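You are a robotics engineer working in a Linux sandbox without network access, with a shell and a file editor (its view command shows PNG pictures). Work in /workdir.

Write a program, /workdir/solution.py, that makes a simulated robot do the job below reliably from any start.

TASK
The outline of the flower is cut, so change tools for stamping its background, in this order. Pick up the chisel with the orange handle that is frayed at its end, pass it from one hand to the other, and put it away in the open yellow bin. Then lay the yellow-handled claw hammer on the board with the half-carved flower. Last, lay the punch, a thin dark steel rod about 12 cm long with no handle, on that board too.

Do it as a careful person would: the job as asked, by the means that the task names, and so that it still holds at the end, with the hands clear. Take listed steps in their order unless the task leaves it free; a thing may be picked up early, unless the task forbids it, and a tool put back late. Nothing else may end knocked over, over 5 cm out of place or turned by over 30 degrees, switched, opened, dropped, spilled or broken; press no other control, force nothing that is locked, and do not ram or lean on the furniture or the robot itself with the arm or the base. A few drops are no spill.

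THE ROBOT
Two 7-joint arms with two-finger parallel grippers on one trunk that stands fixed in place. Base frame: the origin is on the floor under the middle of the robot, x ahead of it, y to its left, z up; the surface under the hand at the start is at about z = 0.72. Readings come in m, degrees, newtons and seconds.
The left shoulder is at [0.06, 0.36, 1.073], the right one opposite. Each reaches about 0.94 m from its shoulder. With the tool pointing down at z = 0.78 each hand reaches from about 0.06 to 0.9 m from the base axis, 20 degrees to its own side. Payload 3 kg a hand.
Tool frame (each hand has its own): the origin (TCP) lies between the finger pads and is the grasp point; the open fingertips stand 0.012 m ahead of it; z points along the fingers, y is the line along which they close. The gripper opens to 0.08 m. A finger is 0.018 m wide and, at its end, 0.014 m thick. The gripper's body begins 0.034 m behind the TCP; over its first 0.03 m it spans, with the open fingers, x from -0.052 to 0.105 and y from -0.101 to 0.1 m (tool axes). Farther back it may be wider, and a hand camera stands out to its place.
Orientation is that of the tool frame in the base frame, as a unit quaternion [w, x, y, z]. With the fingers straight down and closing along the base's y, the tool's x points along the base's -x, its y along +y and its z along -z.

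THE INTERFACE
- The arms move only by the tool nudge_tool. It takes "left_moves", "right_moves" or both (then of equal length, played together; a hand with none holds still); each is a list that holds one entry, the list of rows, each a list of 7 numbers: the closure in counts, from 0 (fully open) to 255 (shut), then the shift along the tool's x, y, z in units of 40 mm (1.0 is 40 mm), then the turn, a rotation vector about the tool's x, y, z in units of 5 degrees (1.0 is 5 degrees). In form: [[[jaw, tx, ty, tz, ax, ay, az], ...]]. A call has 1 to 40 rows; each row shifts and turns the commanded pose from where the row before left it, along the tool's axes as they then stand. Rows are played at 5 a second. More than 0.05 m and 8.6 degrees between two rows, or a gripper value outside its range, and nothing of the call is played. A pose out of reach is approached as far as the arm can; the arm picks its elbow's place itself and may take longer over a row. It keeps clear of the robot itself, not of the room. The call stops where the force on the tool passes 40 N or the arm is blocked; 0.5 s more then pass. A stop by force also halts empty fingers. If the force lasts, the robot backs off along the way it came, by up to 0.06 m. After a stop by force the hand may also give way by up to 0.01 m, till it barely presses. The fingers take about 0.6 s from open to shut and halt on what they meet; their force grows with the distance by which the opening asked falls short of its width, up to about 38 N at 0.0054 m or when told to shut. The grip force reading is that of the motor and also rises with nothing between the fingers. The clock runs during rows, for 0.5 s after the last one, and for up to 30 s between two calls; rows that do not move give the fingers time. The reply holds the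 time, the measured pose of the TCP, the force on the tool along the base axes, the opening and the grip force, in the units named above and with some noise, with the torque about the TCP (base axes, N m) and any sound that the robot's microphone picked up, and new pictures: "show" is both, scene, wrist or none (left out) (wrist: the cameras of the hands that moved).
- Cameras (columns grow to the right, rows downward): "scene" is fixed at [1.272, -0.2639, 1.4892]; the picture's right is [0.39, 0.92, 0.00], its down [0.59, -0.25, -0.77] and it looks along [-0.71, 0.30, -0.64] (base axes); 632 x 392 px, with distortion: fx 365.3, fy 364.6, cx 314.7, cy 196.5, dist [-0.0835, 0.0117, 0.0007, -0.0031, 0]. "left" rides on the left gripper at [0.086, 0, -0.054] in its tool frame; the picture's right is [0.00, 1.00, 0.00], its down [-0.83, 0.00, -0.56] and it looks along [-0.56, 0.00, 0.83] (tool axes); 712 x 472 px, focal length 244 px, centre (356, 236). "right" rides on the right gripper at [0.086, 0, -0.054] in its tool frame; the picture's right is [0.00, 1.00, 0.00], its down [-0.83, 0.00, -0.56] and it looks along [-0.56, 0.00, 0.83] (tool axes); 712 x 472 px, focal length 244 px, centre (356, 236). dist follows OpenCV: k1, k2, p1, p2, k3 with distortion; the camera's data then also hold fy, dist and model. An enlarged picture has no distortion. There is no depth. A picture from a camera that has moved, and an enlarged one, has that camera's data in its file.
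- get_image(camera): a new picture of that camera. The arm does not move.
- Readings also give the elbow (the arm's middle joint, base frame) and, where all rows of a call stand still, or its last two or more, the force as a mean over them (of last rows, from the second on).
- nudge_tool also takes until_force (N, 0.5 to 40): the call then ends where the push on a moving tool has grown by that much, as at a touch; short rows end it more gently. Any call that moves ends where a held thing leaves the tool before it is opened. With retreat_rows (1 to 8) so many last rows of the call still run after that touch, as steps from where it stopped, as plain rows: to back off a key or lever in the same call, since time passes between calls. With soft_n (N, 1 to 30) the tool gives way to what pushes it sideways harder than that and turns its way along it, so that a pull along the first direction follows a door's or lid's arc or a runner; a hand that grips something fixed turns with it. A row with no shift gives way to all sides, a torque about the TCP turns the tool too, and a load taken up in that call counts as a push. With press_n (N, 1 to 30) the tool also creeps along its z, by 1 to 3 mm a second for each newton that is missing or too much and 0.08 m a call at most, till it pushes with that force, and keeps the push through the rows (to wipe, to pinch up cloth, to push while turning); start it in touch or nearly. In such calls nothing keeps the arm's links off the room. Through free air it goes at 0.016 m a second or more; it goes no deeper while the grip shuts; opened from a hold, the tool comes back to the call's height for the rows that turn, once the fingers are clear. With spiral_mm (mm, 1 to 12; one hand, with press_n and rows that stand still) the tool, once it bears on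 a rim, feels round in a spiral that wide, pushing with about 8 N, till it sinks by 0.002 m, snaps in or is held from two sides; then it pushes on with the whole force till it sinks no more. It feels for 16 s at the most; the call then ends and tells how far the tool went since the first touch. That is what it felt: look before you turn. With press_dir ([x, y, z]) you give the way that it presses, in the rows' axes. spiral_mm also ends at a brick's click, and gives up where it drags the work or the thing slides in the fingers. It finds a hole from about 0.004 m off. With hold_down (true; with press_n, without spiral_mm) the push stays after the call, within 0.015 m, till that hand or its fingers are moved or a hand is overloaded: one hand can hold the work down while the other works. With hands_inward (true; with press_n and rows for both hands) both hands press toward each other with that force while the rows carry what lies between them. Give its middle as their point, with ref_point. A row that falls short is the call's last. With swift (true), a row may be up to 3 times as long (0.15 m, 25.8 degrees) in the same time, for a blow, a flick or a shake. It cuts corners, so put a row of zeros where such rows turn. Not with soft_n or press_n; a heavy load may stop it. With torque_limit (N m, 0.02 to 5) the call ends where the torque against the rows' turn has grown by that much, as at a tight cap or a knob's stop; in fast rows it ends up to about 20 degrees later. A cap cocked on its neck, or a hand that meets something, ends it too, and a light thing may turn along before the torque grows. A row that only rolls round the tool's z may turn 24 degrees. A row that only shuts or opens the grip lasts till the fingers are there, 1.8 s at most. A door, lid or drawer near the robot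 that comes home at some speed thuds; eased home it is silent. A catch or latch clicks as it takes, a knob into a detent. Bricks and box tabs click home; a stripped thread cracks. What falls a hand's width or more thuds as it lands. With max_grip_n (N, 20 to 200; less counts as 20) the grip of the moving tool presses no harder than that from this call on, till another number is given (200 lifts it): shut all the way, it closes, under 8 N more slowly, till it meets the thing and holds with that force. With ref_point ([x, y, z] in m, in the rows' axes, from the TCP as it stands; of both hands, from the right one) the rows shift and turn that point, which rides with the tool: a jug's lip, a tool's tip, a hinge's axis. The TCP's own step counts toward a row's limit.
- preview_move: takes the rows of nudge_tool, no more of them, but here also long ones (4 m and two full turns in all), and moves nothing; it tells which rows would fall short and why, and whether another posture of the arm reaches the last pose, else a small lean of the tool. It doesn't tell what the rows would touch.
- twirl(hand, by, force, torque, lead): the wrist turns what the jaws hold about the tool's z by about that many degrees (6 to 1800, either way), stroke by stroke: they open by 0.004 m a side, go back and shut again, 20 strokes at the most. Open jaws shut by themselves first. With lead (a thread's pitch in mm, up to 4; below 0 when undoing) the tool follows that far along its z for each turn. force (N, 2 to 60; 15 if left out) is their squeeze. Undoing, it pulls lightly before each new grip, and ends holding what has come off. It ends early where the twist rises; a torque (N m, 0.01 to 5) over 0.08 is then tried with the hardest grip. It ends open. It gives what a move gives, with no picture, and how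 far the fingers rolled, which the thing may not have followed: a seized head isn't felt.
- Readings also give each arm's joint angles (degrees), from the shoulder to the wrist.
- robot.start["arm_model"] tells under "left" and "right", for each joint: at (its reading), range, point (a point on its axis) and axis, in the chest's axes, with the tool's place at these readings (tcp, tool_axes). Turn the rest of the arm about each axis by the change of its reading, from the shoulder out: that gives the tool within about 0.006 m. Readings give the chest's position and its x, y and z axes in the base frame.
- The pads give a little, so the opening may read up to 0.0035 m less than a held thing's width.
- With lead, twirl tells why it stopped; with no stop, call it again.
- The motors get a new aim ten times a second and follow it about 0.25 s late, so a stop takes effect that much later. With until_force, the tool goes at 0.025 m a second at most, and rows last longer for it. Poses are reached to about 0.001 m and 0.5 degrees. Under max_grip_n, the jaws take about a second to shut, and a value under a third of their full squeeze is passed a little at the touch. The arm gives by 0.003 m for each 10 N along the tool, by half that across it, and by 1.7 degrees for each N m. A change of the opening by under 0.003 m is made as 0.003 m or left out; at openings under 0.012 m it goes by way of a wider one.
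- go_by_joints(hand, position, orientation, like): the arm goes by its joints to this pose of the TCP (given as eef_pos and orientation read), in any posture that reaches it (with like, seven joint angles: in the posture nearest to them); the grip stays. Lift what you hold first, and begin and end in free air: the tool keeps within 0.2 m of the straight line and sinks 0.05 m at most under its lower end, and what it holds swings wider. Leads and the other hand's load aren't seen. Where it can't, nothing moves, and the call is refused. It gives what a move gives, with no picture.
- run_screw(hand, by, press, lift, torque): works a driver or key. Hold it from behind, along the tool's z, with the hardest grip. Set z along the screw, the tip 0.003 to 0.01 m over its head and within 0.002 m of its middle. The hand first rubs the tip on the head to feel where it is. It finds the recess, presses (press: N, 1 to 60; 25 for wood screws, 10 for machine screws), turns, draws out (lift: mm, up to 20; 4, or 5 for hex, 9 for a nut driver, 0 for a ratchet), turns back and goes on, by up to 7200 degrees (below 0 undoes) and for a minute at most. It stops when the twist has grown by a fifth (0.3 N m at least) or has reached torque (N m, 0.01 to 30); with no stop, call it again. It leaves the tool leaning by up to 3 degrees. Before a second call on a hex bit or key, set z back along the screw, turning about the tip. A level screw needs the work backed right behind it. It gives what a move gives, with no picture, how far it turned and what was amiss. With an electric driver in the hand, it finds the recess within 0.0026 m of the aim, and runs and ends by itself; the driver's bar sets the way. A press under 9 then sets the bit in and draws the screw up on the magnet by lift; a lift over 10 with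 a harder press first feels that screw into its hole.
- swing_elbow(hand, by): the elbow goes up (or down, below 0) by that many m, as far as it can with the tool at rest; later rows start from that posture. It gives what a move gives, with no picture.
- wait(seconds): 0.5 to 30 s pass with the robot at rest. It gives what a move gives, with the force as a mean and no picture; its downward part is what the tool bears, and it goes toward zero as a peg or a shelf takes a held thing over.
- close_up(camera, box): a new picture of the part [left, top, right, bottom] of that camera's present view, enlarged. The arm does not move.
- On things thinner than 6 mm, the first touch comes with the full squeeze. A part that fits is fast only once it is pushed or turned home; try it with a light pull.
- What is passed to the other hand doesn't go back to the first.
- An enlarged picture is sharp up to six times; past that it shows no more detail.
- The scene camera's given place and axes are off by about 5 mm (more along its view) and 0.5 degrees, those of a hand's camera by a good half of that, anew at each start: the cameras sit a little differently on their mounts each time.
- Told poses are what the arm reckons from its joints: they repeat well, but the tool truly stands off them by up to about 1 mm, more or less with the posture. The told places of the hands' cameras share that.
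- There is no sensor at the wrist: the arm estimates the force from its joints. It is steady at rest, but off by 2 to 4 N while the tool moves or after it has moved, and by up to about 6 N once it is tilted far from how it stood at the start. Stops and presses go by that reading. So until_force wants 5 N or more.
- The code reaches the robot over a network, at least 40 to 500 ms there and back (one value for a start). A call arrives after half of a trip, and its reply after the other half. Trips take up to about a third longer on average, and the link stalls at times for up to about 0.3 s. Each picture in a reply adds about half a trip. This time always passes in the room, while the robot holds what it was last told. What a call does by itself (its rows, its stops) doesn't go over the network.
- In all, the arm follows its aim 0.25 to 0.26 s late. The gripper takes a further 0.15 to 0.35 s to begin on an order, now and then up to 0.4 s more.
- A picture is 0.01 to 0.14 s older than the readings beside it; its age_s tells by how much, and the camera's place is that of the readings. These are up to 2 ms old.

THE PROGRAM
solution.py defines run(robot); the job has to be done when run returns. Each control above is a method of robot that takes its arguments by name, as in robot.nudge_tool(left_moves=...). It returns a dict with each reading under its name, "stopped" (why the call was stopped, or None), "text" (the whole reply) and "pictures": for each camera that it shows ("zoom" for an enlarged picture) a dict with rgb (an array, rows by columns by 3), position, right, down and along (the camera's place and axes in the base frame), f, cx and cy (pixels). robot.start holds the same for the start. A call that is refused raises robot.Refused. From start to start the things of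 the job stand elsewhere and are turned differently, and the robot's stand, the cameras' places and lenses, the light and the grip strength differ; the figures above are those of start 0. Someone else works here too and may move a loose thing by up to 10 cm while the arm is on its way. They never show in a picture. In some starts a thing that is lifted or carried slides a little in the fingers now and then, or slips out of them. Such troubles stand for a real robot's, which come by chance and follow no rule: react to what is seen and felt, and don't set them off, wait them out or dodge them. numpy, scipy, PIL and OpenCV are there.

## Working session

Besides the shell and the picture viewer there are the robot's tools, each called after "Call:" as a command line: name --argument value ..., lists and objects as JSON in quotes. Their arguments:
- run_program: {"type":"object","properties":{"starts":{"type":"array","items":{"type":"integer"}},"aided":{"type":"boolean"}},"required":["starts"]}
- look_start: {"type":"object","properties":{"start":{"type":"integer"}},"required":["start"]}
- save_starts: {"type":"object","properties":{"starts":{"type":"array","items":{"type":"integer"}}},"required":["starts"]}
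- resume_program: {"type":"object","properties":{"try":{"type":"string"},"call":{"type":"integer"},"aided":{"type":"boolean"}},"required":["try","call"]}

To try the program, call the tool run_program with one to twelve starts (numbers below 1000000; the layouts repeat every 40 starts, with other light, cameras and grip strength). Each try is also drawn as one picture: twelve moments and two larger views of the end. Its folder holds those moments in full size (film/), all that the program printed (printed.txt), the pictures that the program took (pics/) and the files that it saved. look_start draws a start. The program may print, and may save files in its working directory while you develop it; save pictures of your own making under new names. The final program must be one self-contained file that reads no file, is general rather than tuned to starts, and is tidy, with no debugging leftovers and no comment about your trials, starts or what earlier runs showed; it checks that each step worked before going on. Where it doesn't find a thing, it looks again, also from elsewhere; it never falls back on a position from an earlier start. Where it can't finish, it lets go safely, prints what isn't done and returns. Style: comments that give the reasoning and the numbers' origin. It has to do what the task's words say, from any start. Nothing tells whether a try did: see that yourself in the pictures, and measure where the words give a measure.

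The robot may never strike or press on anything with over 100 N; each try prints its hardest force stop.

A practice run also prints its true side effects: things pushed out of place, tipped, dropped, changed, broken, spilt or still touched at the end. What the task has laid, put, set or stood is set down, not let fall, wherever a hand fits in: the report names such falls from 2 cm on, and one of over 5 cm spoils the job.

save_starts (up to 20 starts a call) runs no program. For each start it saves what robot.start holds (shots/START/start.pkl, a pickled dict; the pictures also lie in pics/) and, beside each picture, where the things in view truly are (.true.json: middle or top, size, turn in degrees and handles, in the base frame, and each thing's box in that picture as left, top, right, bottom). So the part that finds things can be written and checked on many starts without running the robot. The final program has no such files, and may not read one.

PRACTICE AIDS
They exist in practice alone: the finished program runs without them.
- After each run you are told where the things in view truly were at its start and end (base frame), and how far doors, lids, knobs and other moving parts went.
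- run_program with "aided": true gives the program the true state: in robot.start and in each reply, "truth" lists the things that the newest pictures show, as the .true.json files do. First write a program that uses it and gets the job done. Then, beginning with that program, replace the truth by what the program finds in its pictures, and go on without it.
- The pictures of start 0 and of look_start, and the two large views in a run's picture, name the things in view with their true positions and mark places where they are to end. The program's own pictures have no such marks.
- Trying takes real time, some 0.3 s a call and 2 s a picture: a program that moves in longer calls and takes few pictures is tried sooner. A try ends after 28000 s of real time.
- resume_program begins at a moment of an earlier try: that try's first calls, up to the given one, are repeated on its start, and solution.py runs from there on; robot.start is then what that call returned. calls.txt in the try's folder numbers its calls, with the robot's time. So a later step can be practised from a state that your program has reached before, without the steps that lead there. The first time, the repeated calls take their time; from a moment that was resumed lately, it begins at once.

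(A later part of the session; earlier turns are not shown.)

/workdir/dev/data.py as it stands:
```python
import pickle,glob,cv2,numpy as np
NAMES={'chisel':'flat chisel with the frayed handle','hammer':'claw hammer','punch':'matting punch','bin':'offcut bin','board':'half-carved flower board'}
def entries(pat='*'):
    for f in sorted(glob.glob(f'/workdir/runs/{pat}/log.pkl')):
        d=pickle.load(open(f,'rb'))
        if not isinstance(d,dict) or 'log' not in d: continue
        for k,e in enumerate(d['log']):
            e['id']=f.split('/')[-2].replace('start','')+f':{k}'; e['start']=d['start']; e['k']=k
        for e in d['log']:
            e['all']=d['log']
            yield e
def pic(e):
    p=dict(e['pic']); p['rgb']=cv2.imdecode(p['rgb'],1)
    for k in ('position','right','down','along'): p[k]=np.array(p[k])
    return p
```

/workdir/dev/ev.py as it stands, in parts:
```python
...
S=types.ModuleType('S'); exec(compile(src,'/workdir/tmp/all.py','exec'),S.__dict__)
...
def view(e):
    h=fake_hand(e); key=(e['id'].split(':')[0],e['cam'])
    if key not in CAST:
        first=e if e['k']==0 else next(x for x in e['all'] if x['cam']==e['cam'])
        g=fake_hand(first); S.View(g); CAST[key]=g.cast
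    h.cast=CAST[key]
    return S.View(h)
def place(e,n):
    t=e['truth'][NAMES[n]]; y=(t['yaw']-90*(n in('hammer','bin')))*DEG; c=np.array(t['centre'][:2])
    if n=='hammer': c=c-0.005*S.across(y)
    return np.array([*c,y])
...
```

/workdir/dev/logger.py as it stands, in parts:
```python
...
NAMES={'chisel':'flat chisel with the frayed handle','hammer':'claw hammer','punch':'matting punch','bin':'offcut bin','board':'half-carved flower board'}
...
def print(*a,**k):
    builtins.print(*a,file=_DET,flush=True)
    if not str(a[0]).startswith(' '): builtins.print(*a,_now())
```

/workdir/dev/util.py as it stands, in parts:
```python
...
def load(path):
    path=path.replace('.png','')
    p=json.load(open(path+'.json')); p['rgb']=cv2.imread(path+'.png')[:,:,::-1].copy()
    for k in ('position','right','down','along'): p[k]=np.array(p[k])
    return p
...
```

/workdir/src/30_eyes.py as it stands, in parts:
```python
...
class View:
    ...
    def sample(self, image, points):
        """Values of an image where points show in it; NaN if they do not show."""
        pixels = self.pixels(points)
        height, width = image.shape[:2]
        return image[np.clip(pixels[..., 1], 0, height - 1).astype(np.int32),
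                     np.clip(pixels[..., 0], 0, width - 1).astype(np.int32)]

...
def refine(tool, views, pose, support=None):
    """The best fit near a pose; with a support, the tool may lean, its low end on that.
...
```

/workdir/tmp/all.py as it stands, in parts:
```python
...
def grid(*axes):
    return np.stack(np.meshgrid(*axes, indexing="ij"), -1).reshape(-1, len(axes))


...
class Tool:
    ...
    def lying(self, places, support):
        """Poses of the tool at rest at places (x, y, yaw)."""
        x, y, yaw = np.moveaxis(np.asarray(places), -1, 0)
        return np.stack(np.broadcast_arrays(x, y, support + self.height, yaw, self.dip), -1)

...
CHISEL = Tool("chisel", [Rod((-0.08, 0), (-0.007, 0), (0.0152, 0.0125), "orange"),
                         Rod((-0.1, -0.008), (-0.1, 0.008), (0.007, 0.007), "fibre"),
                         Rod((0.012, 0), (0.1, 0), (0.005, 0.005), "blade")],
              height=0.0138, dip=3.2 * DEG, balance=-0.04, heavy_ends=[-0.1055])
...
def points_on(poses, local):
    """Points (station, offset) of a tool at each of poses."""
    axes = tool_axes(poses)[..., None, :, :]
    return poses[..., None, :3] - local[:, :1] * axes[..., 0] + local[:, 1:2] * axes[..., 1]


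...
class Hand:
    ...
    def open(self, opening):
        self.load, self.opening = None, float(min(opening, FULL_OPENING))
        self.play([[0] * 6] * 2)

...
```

View /workdir/tmp/m.png

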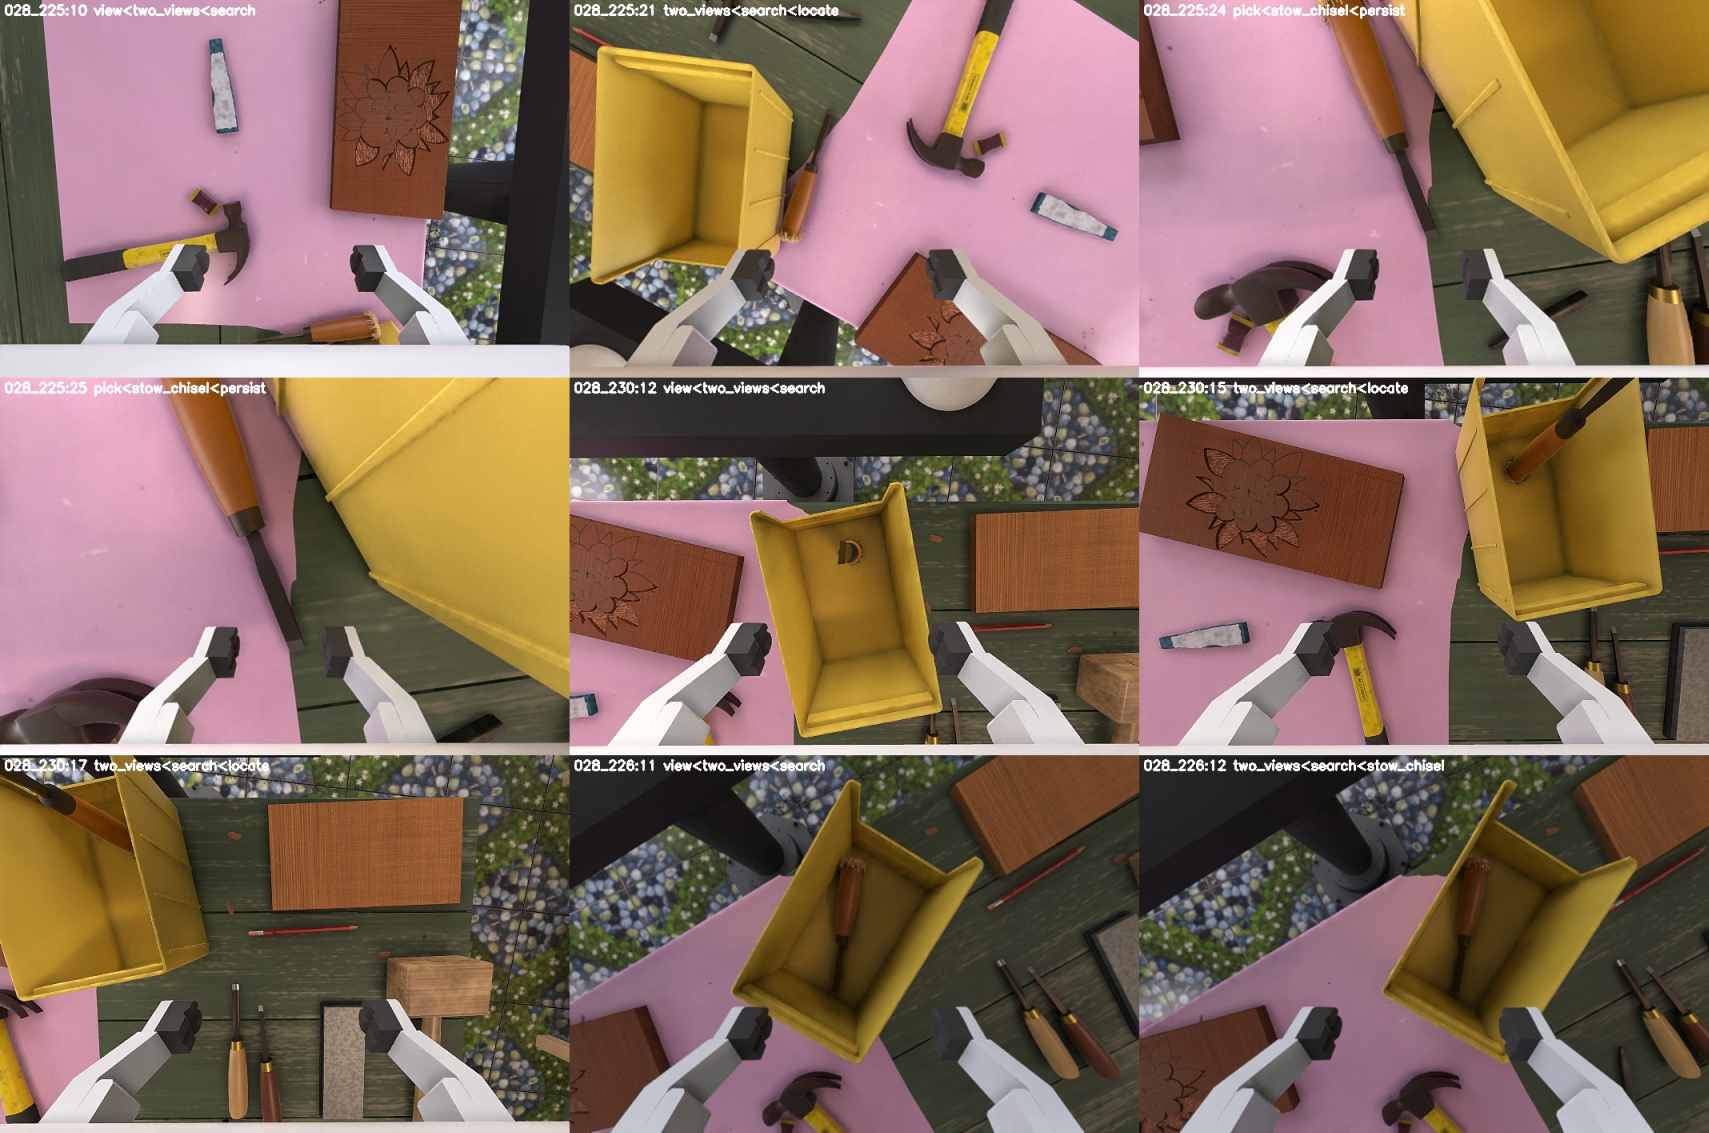

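```bash
cd /workdir && python3 - <<'EOF'
import pickle
d=pickle.load(open('runs/028_start230/log.pkl','rb'))
print(d['log'][15]['truth']['flat chisel with the frayed handle'])
d=pickle.load(open('runs/028_start232/log.pkl','rb'))
print(d['log'][11]['truth']['flat chisel with the frayed handle'])
EOF
cat > tmp/inbin.py <<'EOF'
import sys; sys.path.insert(0,'/workdir/dev')
from ev import *
for pat in ('026*','027*','028*'):
  done=set()
  for e in entries(pat):
    run=e['id'].split(':')[0]
    if 'search<stow_chisel' not in e['why'] or run in done: continue
    t=e['truth'][NAMES['chisel']]
    if abs(t['centre'][2]-0.736)>0.002: continue
    done.add(run); v=view(e); pose=S.CHISEL.lying(place(e,'chisel'),0.722)
    pose=S.refine(S.CHISEL,[v],pose).where if 0 else pose
    def c(a,b,offs):
        return np.nanmedian(v.sample(v.colour,S.points_on(pose,S.grid(np.linspace(a,b,10),offs))),0)
    print(run,'handle',c(-0.075,-0.02,[-0.004,0,0.004]),'fibre',c(-0.102,-0.098,[-0.006,0,0.006]),'blade',c(0.03,0.09,[0]),'floor',c(-0.03,0.05,[-0.024,0.024]),'s',round(S.refine(S.CHISEL,[v],pose).score,2))
EOF
python3 tmp/inbin.py 2>/dev/null
```

```text
{'name': 'flat chisel with the frayed handle', 'centre': [0.331, 0.219, 0.83], 'size': [0.211, 0.038, 0.038], 'yaw': 93.0, 'tilt': 90, 'foot_top_z': [0.724, 0.935]}
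{'name': 'flat chisel with the frayed handle', 'centre': [0.416, 0.273, 0.819], 'size': [0.211, 0.038, 0.038], 'yaw': -176.0, 'tilt': 64, 'foot_top_z': [0.716, 0.922]}
026_73 handle [0.52 0.69 4.08] fibre [0.33 0.48 4.04] blade [0.22 0.27 3.57] floor [0.24 0.86 4.47] s 0.5
026_75 handle [0.51 0.7  3.96] fibre [0.34 0.51 4.06] blade [0.26 0.75 3.75] floor [0.24 0.87 4.44] s 0.58
026_77 handle [0.54 0.76 4.15] fibre [0.36 0.54 4.3 ] blade [0.27 0.46 3.53] floor [0.28 1.06 4.56] s 0.79
026_78 handle [0.55 0.83 4.07] fibre [0.4  0.66 3.9 ] blade [0.28 0.57 3.48] floor [0.25 0.97 4.48] s 0.68
026_84 handle [0.51 0.7  3.91] fibre [0.37 0.54 4.07] blade [0.37 0.72 3.13] floor [0.22 0.9  4.33] s 0.51
026_85 handle [0.56 0.8  4.03] fibre [0.34 0.5  4.18] blade [0.26 0.44 3.36] floor [0.28 1.03 4.47] s 0.72
026_86 handle [0.52 0.71 4.18] fibre [0.36 0.54 4.39] blade [0.29 0.6  3.5 ] floor [0.25 0.93 4.64] s 0.76
026_87 handle [0.53 0.74 4.05] fibre [0.38 0.56 4.1 ] blade [0.28 0.61 3.51] floor [0.25 0.99 4.44] s 0.72
026_88 handle [0.53 0.67 4.29] fibre [0.43 0.66 4.34] blade [0.21 0.26 3.61] floor [0.27 0.96 4.51] s 0.69
026_89 handle [0.48 0.67 4.2 ] fibre [0.36 0.56 4.39] blade [0.35 0.67 3.53] floor [0.24 0.82 4.51] s 0.67
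026_93 handle [0.53 0.74 3.93] fibre [0.38 0.58 3.87] blade [0.33 0.76 3.26] floor [0.24 0.93 4.38] s 0.54
027_210 handle [0.51 0.75 4.04] fibre [0.33 0.57 4.2 ] blade [0.31 0.6  3.45] floor [0.24 0.9  4.45] s 0.67
027_211 handle [0.54 0.81 4.15] fibre [0.38 0.55 4.38] blade [0.32 0.54 3.34] floor [0.25 0.95 4.42] s 0.63
027_212 handle [0.54 0.72 4.19] fibre [0.4  0.56 4.2 ] blade [0.33 0.52 3.46] floor [0.27 0.95 4.57] s 0.67
027_214 handle [0.51 0.67 3.98] fibre [0.45 0.61 4.03] blade [0.27 0.64 3.49] floor [0.24 0.88 4.32] s 0.66
027_215 handle [0.55 0.85 4.1 ] fibre [0.41 0.53 4.2 ] blade [0.34 0.79 3.46] floor [0.28 0.98 4.68] s 0.72
027_216 handle [0.52 0.71 4.1 ] fibre [0.43 0.61 4.06] blade [0.24 0.43 3.57] floor [0.25 1.   4.56] s 0.67
027_217 handle [0.49 0.73 3.99] fibre [0.37 0.67 4.07] blade [0.3  0.73 3.51] floor [0.25 0.95 4.5 ] s 0.69
027_218 handle [0.47 0.84 4.  ] fibre [0.38 0.6  3.84] blade [0.21 0.33 3.53] floor [0.23 0.91 4.33] s 0.56
027_219 handle [0.54 0.8  4.14] fibre [0.34 0.5  4.2 ] blade [0.26 0.49 3.54] floor [0.24 0.95 4.52] s 0.72
027_220 handle [0.53 0.73 4.14] fibre [0.36 0.5  4.13] blade [0.29 1.03 3.78] floor [0.23 0.9  4.57] s 0.68
027_221 handle [0.56 0.84 4.09] fibre [0.41 0.74 3.92] blade [0.34 0.69 3.46] floor [0.27 1.03 4.68] s 0.65
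028_222 handle [0.52 0.77 4.18] fibre [0.37 0.55 4.14] blade [0.29 0.61 3.49] floor [0.23 0.88 4.62] s 0.7
028_223 handle [0.54 0.79 4.17] fibre [0.32 0.51 4.12] blade [0.32 0.75 3.51] floor [0.23 0.92 4.57] s 0.66
028_224 handle [0.52 0.74 4.09] fibre [0.35 0.56 4.17] blade [0.25 0.45 3.66] floor [0.26 1.01 4.63] s 0.71
028_225 handle [0.51 0.65 4.23] fibre [0.36 0.56 4.16] blade [0.28 0.66 3.49] floor [0.24 0.89 4.6 ] s 0.74
028_226 handle [0.54 0.67 3.84] fibre [0.5  0.66 3.64] blade [0.33 0.66 3.12] floor [0.26 0.92 4.11] s 0.4
028_227 handle [0.5  0.86 4.24] fibre [0.47 0.79 3.88] blade [0.22 0.84 4.22] floor [0.24 0.92 4.72] s 0.69
028_228 handle [0.5  0.77 4.03] fibre [0.35 0.64 4.05] blade [0.3  0.42 3.72] floor [0.28 0.93 4.62] s 0.71
028_229 handle [0.55 0.79 3.98] fibre [0.35 0.56 4.14] blade [0.3  0.59 3.39] floor [0.27 1.05 4.5 ] s 0.67
028_231 handle [0.55 0.82 4.1 ] fibre [0.36 0.53 4.46] blade [0.35 1.05 3.68] floor [0.27 0.98 4.47] s 0.72
028_232 handle [0.47 0.65 3.85] fibre [0.34 0.57 3.59] blade [0.23 0.28 3.45] floor [0.26 0.95 4.25] s 0.42
028_234 handle [0.52 0.8  4.07] fibre [0.4  0.64 4.  ] blade [0.28 0.57 3.51] floor [0.24 0.96 4.46] s 0.71
```

```bash
cd /workdir && wc -l src/*.py && cat dev/build.sh && cat src/00_head.py src/10_geometry.py
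```

```text
   57 src/00_head.py
  180 src/10_geometry.py
  150 src/20_tools.py
  441 src/30_eyes.py
  129 src/40_hand.py
  380 src/50_plan.py
  464 src/60_job.py
 1801 total
#!/bin/bash
cd /workdir
case "$1" in
 stub) cat src/00* src/10* src/20* dev/stub.py src/40* src/50* src/60* > solution.py;;
 log) cat src/[0-6]*.py dev/logger.py > solution.py;;
 *) cat src/[0-6]*.py > solution.py;;
esac
python3 -m py_compile solution.py && wc -l solution.py
"""Change tools for stamping the flower's background.

1. One hand lifts the frayed chisel by its handle, the other takes it by the
   blade and sets it into the yellow bin.
2. The claw hammer is laid on the flower board.
3. The punch is laid beside it.

Everything is found with the hand cameras by fitting the things' shapes to the
pictures. Grips and routes are chosen with a model of the arms, so that they
are in reach and clear of the bin. Each step ends with a look at its result,
and is repeated from a new look if a thing was moved or has slipped.
Lengths are in m and angles in radians.
"""
from collections import defaultdict, namedtuple

import cv2
import numpy as np
from scipy.spatial.transform import Rotation

DEG = np.pi / 180

TABLE = 0.72            # height of the bench top, as the task gives it
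REACH = 0.94            # from a shoulder, likewise
JOINT_MARGIN = 4 * DEG  # kept from the ends of the joints' ranges

# The gripper, from the robot's description.
FULL_OPENING = 0.08
TIP = 0.012             # the fingertips stand this far ahead of the TCP
PAD = 0.003             # the middle of the 0.018 m pads, ahead of the TCP
PALM = 0.034            # the body begins this far behind the TCP
CAMERA = (0.086, 0, -0.054)

# The bin and the board, as measured on them.
BIN_LENGTH, BIN_WIDTH = 0.235, 0.15
BIN_WALL = 0.004
BIN_FLOOR, BIN_FRONT, BIN_RIM = TABLE + 0.004, TABLE + 0.065, TABLE + 0.125
BOARD_LENGTH, BOARD_WIDTH = 0.366, 0.176
BOARD_TOP = TABLE + 0.018

# The tallest loose thing that is passed over is the hammer on the board
# (0.047 m); at this height a carried tool clears it by 0.02 m.
CARRY = TABLE + 0.085
HOVER = 0.09            # the last look is taken this far above a grip or a place


class Setback(Exception):
    """A step did not work out; it is begun again from a new look."""


class Slip(Setback):
    """A tool has left the fingers, above one of these spots."""

    def __init__(self, tool, spots):
        super().__init__(f"the {tool.name} slipped out of the fingers")
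        self.tool, self.spots = tool, spots


# ---------------------------------------------------------------------------
# Poses and the arm's model
# ---------------------------------------------------------------------------
# Every pose of a hand is five numbers: x, y, z of the TCP, yaw and pitch. The
# closing axis always stays level. Yaw is the heading of the tool's -x, the
# side away from the camera; it is not wrapped, so that it also tells how far
# the wrist is wound. Pitch leans the fingertips toward the camera's side.

def tool_axes(poses):
    poses = np.asarray(poses, float)
    c, s = np.cos(poses[..., 3]), np.sin(poses[..., 3])
    cp, sp = np.cos(poses[..., 4]), np.sin(poses[..., 4])
    x = np.stack([-c * cp, -s * cp, sp], -1)
    y = np.stack([-s, c, 0 * c], -1)
    z = np.stack([-c * sp, -s * sp, -cp], -1)
    return np.stack([x, y, z], -1)


def heading(yaw):
    return np.stack([np.cos(yaw), np.sin(yaw)], -1)


def across(yaw):
    return heading(yaw + np.pi / 2)


def wrap(angle, period=2 * np.pi):
    return (angle + period / 2) % period - period / 2


def to_local(xy, place):
    """Points in the frame of a thing whose place is (x, y, yaw)."""
    d = np.asarray(xy)[..., :2] - place[:2]
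    return np.stack([d @ heading(place[2]), d @ across(place[2])], -1)


def to_world(uv, place):
    uv = np.asarray(uv)
    return place[:2] + uv[..., :1] * heading(place[2]) + uv[..., 1:2] * across(place[2])


def grid(*axes):
    return np.stack(np.meshgrid(*axes, indexing="ij"), -1).reshape(-1, len(axes))


def unit(v):
    return v / np.linalg.norm(v, axis=-1, keepdims=True)


def hand_spheres():
    """The gripper's body as spheres (x, y, z, radius) in the tool frame.

    The body is 0.044 m thick and 0.206 m wide; the block on its back and the
    camera on its stalk make up the span from x = -0.052 to 0.105 m.
    """
    body = grid([-0.012, 0.012], np.linspace(-0.093, 0.093, 11), [-0.044, -0.07, -0.1], [0.01])
    block = grid([-0.044], [-0.01, 0.01], [-0.052, -0.077], [0.009])
    camera = [[0.093, 0, -0.062, 0.026], [0.055, 0, -0.085, 0.012]]
    handles = grid([0], [-0.075, 0.075], [-0.125], [0.025])
    return np.vstack([body, block, camera, handles])


def hand_points(poses, x, y, z):
    """Points given in the tool frame, at each of poses."""
    local = np.stack(np.broadcast_arrays(x, y, z), -1)
    return poses[..., None, :3] + local @ np.swapaxes(tool_axes(poses), -1, -2)


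def finger_points(poses, opening):
    """The middles of both fingertips and both knuckles, at each of poses."""
    half = np.broadcast_to(opening, poses.shape[:-1])[..., None] / 2
    y = (half + [0.007, 0.007, 0.017, 0.017]) * [-1, 1, -1, 1]
    return hand_points(poses, 0, y, [PAD, PAD, -0.022, -0.022])


def low_corners(poses):
    """Points along the lower edges of the gripper's body, at each of poses."""
    local = np.vstack([grid([-0.014, 0.014], np.linspace(-0.09, 0.09, 9), [-0.042]),
                       [[-0.044, 0, -0.052], [0.093, 0, -0.046]]])
    return hand_points(poses, *local.T)


class Arm:
    """Kinematics from robot.start["arm_model"], for many postures at once."""

    def __init__(self, start, hand):
        model = start["arm_model"][hand]
        chest, origin = np.array(start["chest axes"]), np.array(start["chest position"])
        self.side = 1 if hand == "left" else -1
        self.rest = np.radians(model["at"])
        self.limits = np.radians(model["range"])
        self.points = origin + np.array(model["point"]) @ chest
        self.axes = unit(np.array(model["axis"]) @ chest)
        self.tcp = origin + np.array(model["tcp"]) @ chest
        self.tool = (np.array(model["tool_axes"]) @ chest).T
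        self.shoulder = self.points[0]
        self.cross = np.cross(np.eye(3), self.axes[:, None])
        self.link_of, self.spheres = self.link_spheres()
        self.outline = self.spheres[:, 3] > 0.02

    def link_spheres(self):
        """Elbow, forearm and wrist as spheres; the forearm's fork bulges inward."""
        elbow, wrist, down = self.points[3], self.points[4], self.tool[:, 2]
        ahead, inward = -self.side * self.axes[4], -self.side * self.axes[5]
        knuckle = self.tcp + down * ((wrist - self.tcp) @ down)
        rows = [(3, elbow + 0.05 * k * self.axes[3], 0.062) for k in (-1, 1)]
        rows += [(4, wrist - a * ahead + b * inward, r) for a, b, r in (
            (0.29, 0, 0.06), (0.22, 0, 0.06), (0.17, 0.04, 0.05), (0.12, 0.075, 0.042),
            (0.06, 0.085, 0.045), (0, 0.085, 0.052), (0, 0.045, 0.052), (0, 0, 0.05))]
        rows += [(5, knuckle + d * down, 0.05) for d in (-0.03, 0.01, 0.05)]
        rows += [(5, (knuckle + wrist) / 2, 0.05), (6, knuckle + 0.075 * down, 0.046)]
        rows += [(6, self.tcp + self.tool @ s[:3], s[3]) for s in hand_spheres()]
        return (np.array([r[0] for r in rows]), np.array([[*r[1], r[2]] for r in rows]))

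    def links(self, q):
        """Turn and shift of each link from where it was at the start."""
        turn, shift = np.tile(np.eye(3), (len(q), 1, 1)), np.zeros((len(q), 3))
        turns, shifts = [], []
        for j, k in enumerate(self.cross):
            a = (q[:, j] - self.rest[j])[:, None, None]
            step = np.eye(3) + np.sin(a) * k + (1 - np.cos(a)) * (k @ k)
            pivot = shift + turn @ self.points[j]
            turn = turn @ step
            shift = pivot - turn @ self.points[j]
            turns.append(turn)
            shifts.append(shift)
        return np.stack(turns, 1), np.stack(shifts, 1)

    def solve(self, poses, q, steps):
        """Damped least squares from postures q, as the arm itself follows rows.

        Returns the postures and whether each one reaches its pose.
        """
        want, q = tool_axes(poses), q.copy()
        low, high = (self.limits + [JOINT_MARGIN, -JOINT_MARGIN]).T
        for step in range(steps + 1):
            turn, shift = self.links(q)
            tcp = shift[:, 6] + turn[:, 6] @ self.tcp
            have = turn[:, 6] @ self.tool
            twist = 0.5 * np.cross(have, want, axis=1).sum(2)
            # A radian counts as 0.2 m, the distance from the wrist to the TCP.
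            error = np.hstack([poses[:, :3] - tcp, 0.2 * twist])
            size = np.linalg.norm(error, axis=1)
            if step == steps or (size < 1e-4).all():
                break
            axes = np.einsum("njab,jb->nja", turn, self.axes)
            pivots = shift + np.einsum("njab,jb->nja", turn, self.points)
            jac = np.concatenate([np.cross(axes, tcp[:, None] - pivots), 0.2 * axes], 2)
            gram = jac.transpose(0, 2, 1) @ jac + (1e-5 + 0.02 * size)[:, None, None] * np.eye(6)
            q = np.clip(q + (jac @ np.linalg.solve(gram, error[..., None]))[..., 0], low, high)
        upright = (have * want).sum((1, 2)) > 2
        return q, (size < 0.0007) & upright

    def postures(self, poses):
        """Elbow-up postures for poses, and whether they reach them."""
        d = poses[:, :2] - self.shoulder[:2]
        bearing = np.arctan2(d[:, 1], d[:, 0])
        far = np.clip((np.linalg.norm(d, axis=1) - 0.4) / 0.45, 0, 1)
        q = np.zeros((len(poses), 7))
        q[:, 0] = -self.side * bearing
        q[:, 1], q[:, 3], q[:, 5] = 0.2 + far, 2.5 - 1.4 * far, 0.6
        q[:, 6] = self.side * (poses[:, 3] - bearing)
        wound = (q[:, 6] < self.limits[6, 0] - 0.5) | (q[:, 6] > self.limits[6, 1] + 0.5)
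        q, reached = self.solve(poses, q, 25)
        return q, reached & ~wound

    def body(self, q):
        """Centres of the spheres at postures q."""
        turn, shift = self.links(q)
        return shift[:, self.link_of] + np.einsum(
            "nsab,sb->nsa", turn[:, self.link_of], self.spheres[:, :3])


def gap_to_bin(points, place):
    """Distance of points from the bin, taken as a solid box."""
    out = np.abs(to_local(points, place)) - [BIN_LENGTH / 2, BIN_WIDTH / 2]
    out = np.concatenate([out, points[..., 2:] - BIN_RIM], -1)
    return np.linalg.norm(np.maximum(out, 0), axis=-1) + np.minimum(out.max(-1), 0)
```

```bash
cd /workdir && cat src/20_tools.py
```

```text
# ---------------------------------------------------------------------------
# The three tools
# ---------------------------------------------------------------------------
# A tool's pose is five numbers as well: its middle, the heading of its axis,
# and how far that axis dips. A station is a distance along the axis from the
# middle. A hold tells how a tool sits in a hand: the station between the
# pads, how far ahead of the TCP that is, and the tool's dip at zero pitch
# (near pi if the axis points to the camera's side).

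Hold = namedtuple("Hold", "station depth dip")


class Rod:
    """A rod with round ends: station and offset of both, their radii, its colour."""

    def __init__(self, start, end, radii, colour=None):
        self.start, self.end, self.radii, self.colour = start, end, radii, colour
        self.count = int(np.linalg.norm(np.subtract(end, start)) / 0.012) + 2


class Tool:
    """A tool as rods; the first is the one by which it is sought.

    It lies with its axis at height and dip, and balances at the station balance.
    """

    def __init__(self, name, rods, height, dip, balance, heavy_ends):
        self.name, self.rods, self.height, self.dip = name, rods, height, dip
        self.balance, self.heavy_ends = balance, heavy_ends
        self.spheres = np.vstack([np.linspace((*rod.start, rod.radii[0]), (*rod.end, rod.radii[1]),
                                              rod.count) for rod in rods])

    def lying(self, places, support):
        """Poses of the tool at rest at places (x, y, yaw)."""
        x, y, yaw = np.moveaxis(np.asarray(places), -1, 0)
        return np.stack(np.broadcast_arrays(x, y, support + self.height, yaw, self.dip), -1)

    def grounded(self, poses, support):
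        """The poses, raised or lowered till the tool just touches what is under it."""
        points = points_on(poses, self.spheres)
        sunk = (support(points) + self.spheres[:, 2] - points[..., 2]).max(-1)
        return at_height(poses, poses[..., 2] + sunk)

    def heavy_end(self, hold):
        """From the pads to the end that sinks if the tool swings round in them."""
        return max((end - hold.station for end in self.heavy_ends), key=abs)

    def hang(self, hold):
        """How far under the TCP that end then is."""
        return hold.depth + abs(self.heavy_end(hold))

    def width_at(self, station):
        on_axis = self.spheres[self.spheres[:, 1] == 0]
        return 2 * on_axis[np.abs(on_axis[:, 0] - station).argmin(), 2]


# Shapes as measured on the tools. The chisel rests on its handle, with the
# blade dipping a little. The hammer may lie on either cheek, so its claw is
# given to both sides. The punch is square and cannot roll.
CHISEL = Tool("chisel", [Rod((-0.08, 0), (-0.007, 0), (0.0152, 0.0125), "orange"),
                         Rod((-0.1, -0.008), (-0.1, 0.008), (0.007, 0.007), "fibre"),
                         Rod((0.012, 0), (0.1, 0), (0.005, 0.005), "blade")],
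              height=0.0138, dip=3.2 * DEG, balance=-0.04, heavy_ends=[-0.1055])
HAMMER = Tool("hammer", [Rod((-0.093, 0), (0.036, 0), (0.0135, 0.0135), "yellow"),
                         Rod((0.064, 0), (0.139, 0), (0.016, 0.016), "steel"),
                         Rod((-0.139, -0.045), (-0.139, 0.045), (0.013, 0.013), "steel"),
                         Rod((-0.13, 0.055), (-0.105, 0.062), (0.01, 0.01)),
                         Rod((-0.13, -0.055), (-0.105, -0.062), (0.01, 0.01))],
              height=0.014, dip=0.0, balance=-0.08, heavy_ends=[-0.1535])
PUNCH = Tool("punch", [Rod((-0.054, 0), (0.055, 0), (0.0055, 0.004), "steel")],
             height=0.005, dip=0.0, balance=0.0, heavy_ends=[-0.059, 0.059])


def axis_of(poses):
    return -tool_axes(poses)[..., 0]


def points_on(poses, local):
    """Points (station, offset) of a tool at each of poses."""
    axes = tool_axes(poses)[..., None, :, :]
    return poses[..., None, :3] - local[:, :1] * axes[..., 0] + local[:, 1:2] * axes[..., 1]


def held_pose(hand_poses, hold):
    """Where a tool is that a hand holds."""
    station, depth, dip = (h[..., None] for h in np.broadcast_arrays(*hold))
    poses = np.concatenate([hand_poses[..., :3] + depth * tool_axes(hand_poses)[..., 2],
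                            hand_poses[..., 3:] + dip * [0, 1]], -1)
    poses[..., :3] -= station * axis_of(poses)
    return poses


def holding_pose(poses, hold):
    """Where a hand must be for the tool that it holds to be at poses."""
    hand = np.array(poses, float)
    hand[..., :3] += hold.station * axis_of(hand)
    if np.cos(hold.dip) < 0:
        hand[..., 3] += np.pi
        hand[..., 4] = np.pi - hand[..., 4]
    hand[..., 4] = wrap(hand[..., 4] - hold.dip)
    hand[..., :3] -= hold.depth * tool_axes(hand)[..., 2]
    return hand


def windings(poses):
    """The poses with the wrist wound either way, and the row each one came from."""
    both = np.repeat(poses, 2, 0)
    both[:, 3] = both[:, 3] % (2 * np.pi) - np.tile([0, 2 * np.pi], len(poses))
    return both, np.repeat(np.arange(len(poses)), 2)


def raised(poses, by):
    return poses + np.array([0, 0, by, 0, 0])


def shifted(poses, xy):
    return poses + np.asarray(xy) @ np.eye(2, 5)


def at_height(poses, z):
    poses = np.array(poses)
    poses[..., 2] = z
    return poses


def moved_along(poses, old, new):
    """Poses that keep their relation to a thing whose place changes from old to new."""
    poses = np.array(poses)
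    poses[..., :2] = to_world(to_local(poses, old), new)
    poses[..., 3] += wrap(new[2] - old[2])
    return poses


def about_same(old, new):
    """Whether two places differ by no more than two looks at one thing may."""
    return np.linalg.norm(new[:2] - old[:2]) < 0.015 and abs(wrap(new[2] - old[2])) < 7 * DEG


def place_of(pose):
    """x, y and heading of a tool; past the upright, its axis points backward."""
    return np.array([*pose[:2], pose[3] + np.pi * (np.cos(pose[4]) < 0)])


def board_margin(tool, poses, board):
    """How far the tool's outline stays within the board's edges."""
    inside = [BOARD_LENGTH / 2, BOARD_WIDTH / 2] - np.abs(
        to_local(points_on(poses, tool.spheres), board))
    return (inside.min(-1) - tool.spheres[:, 2]).min(-1)
```

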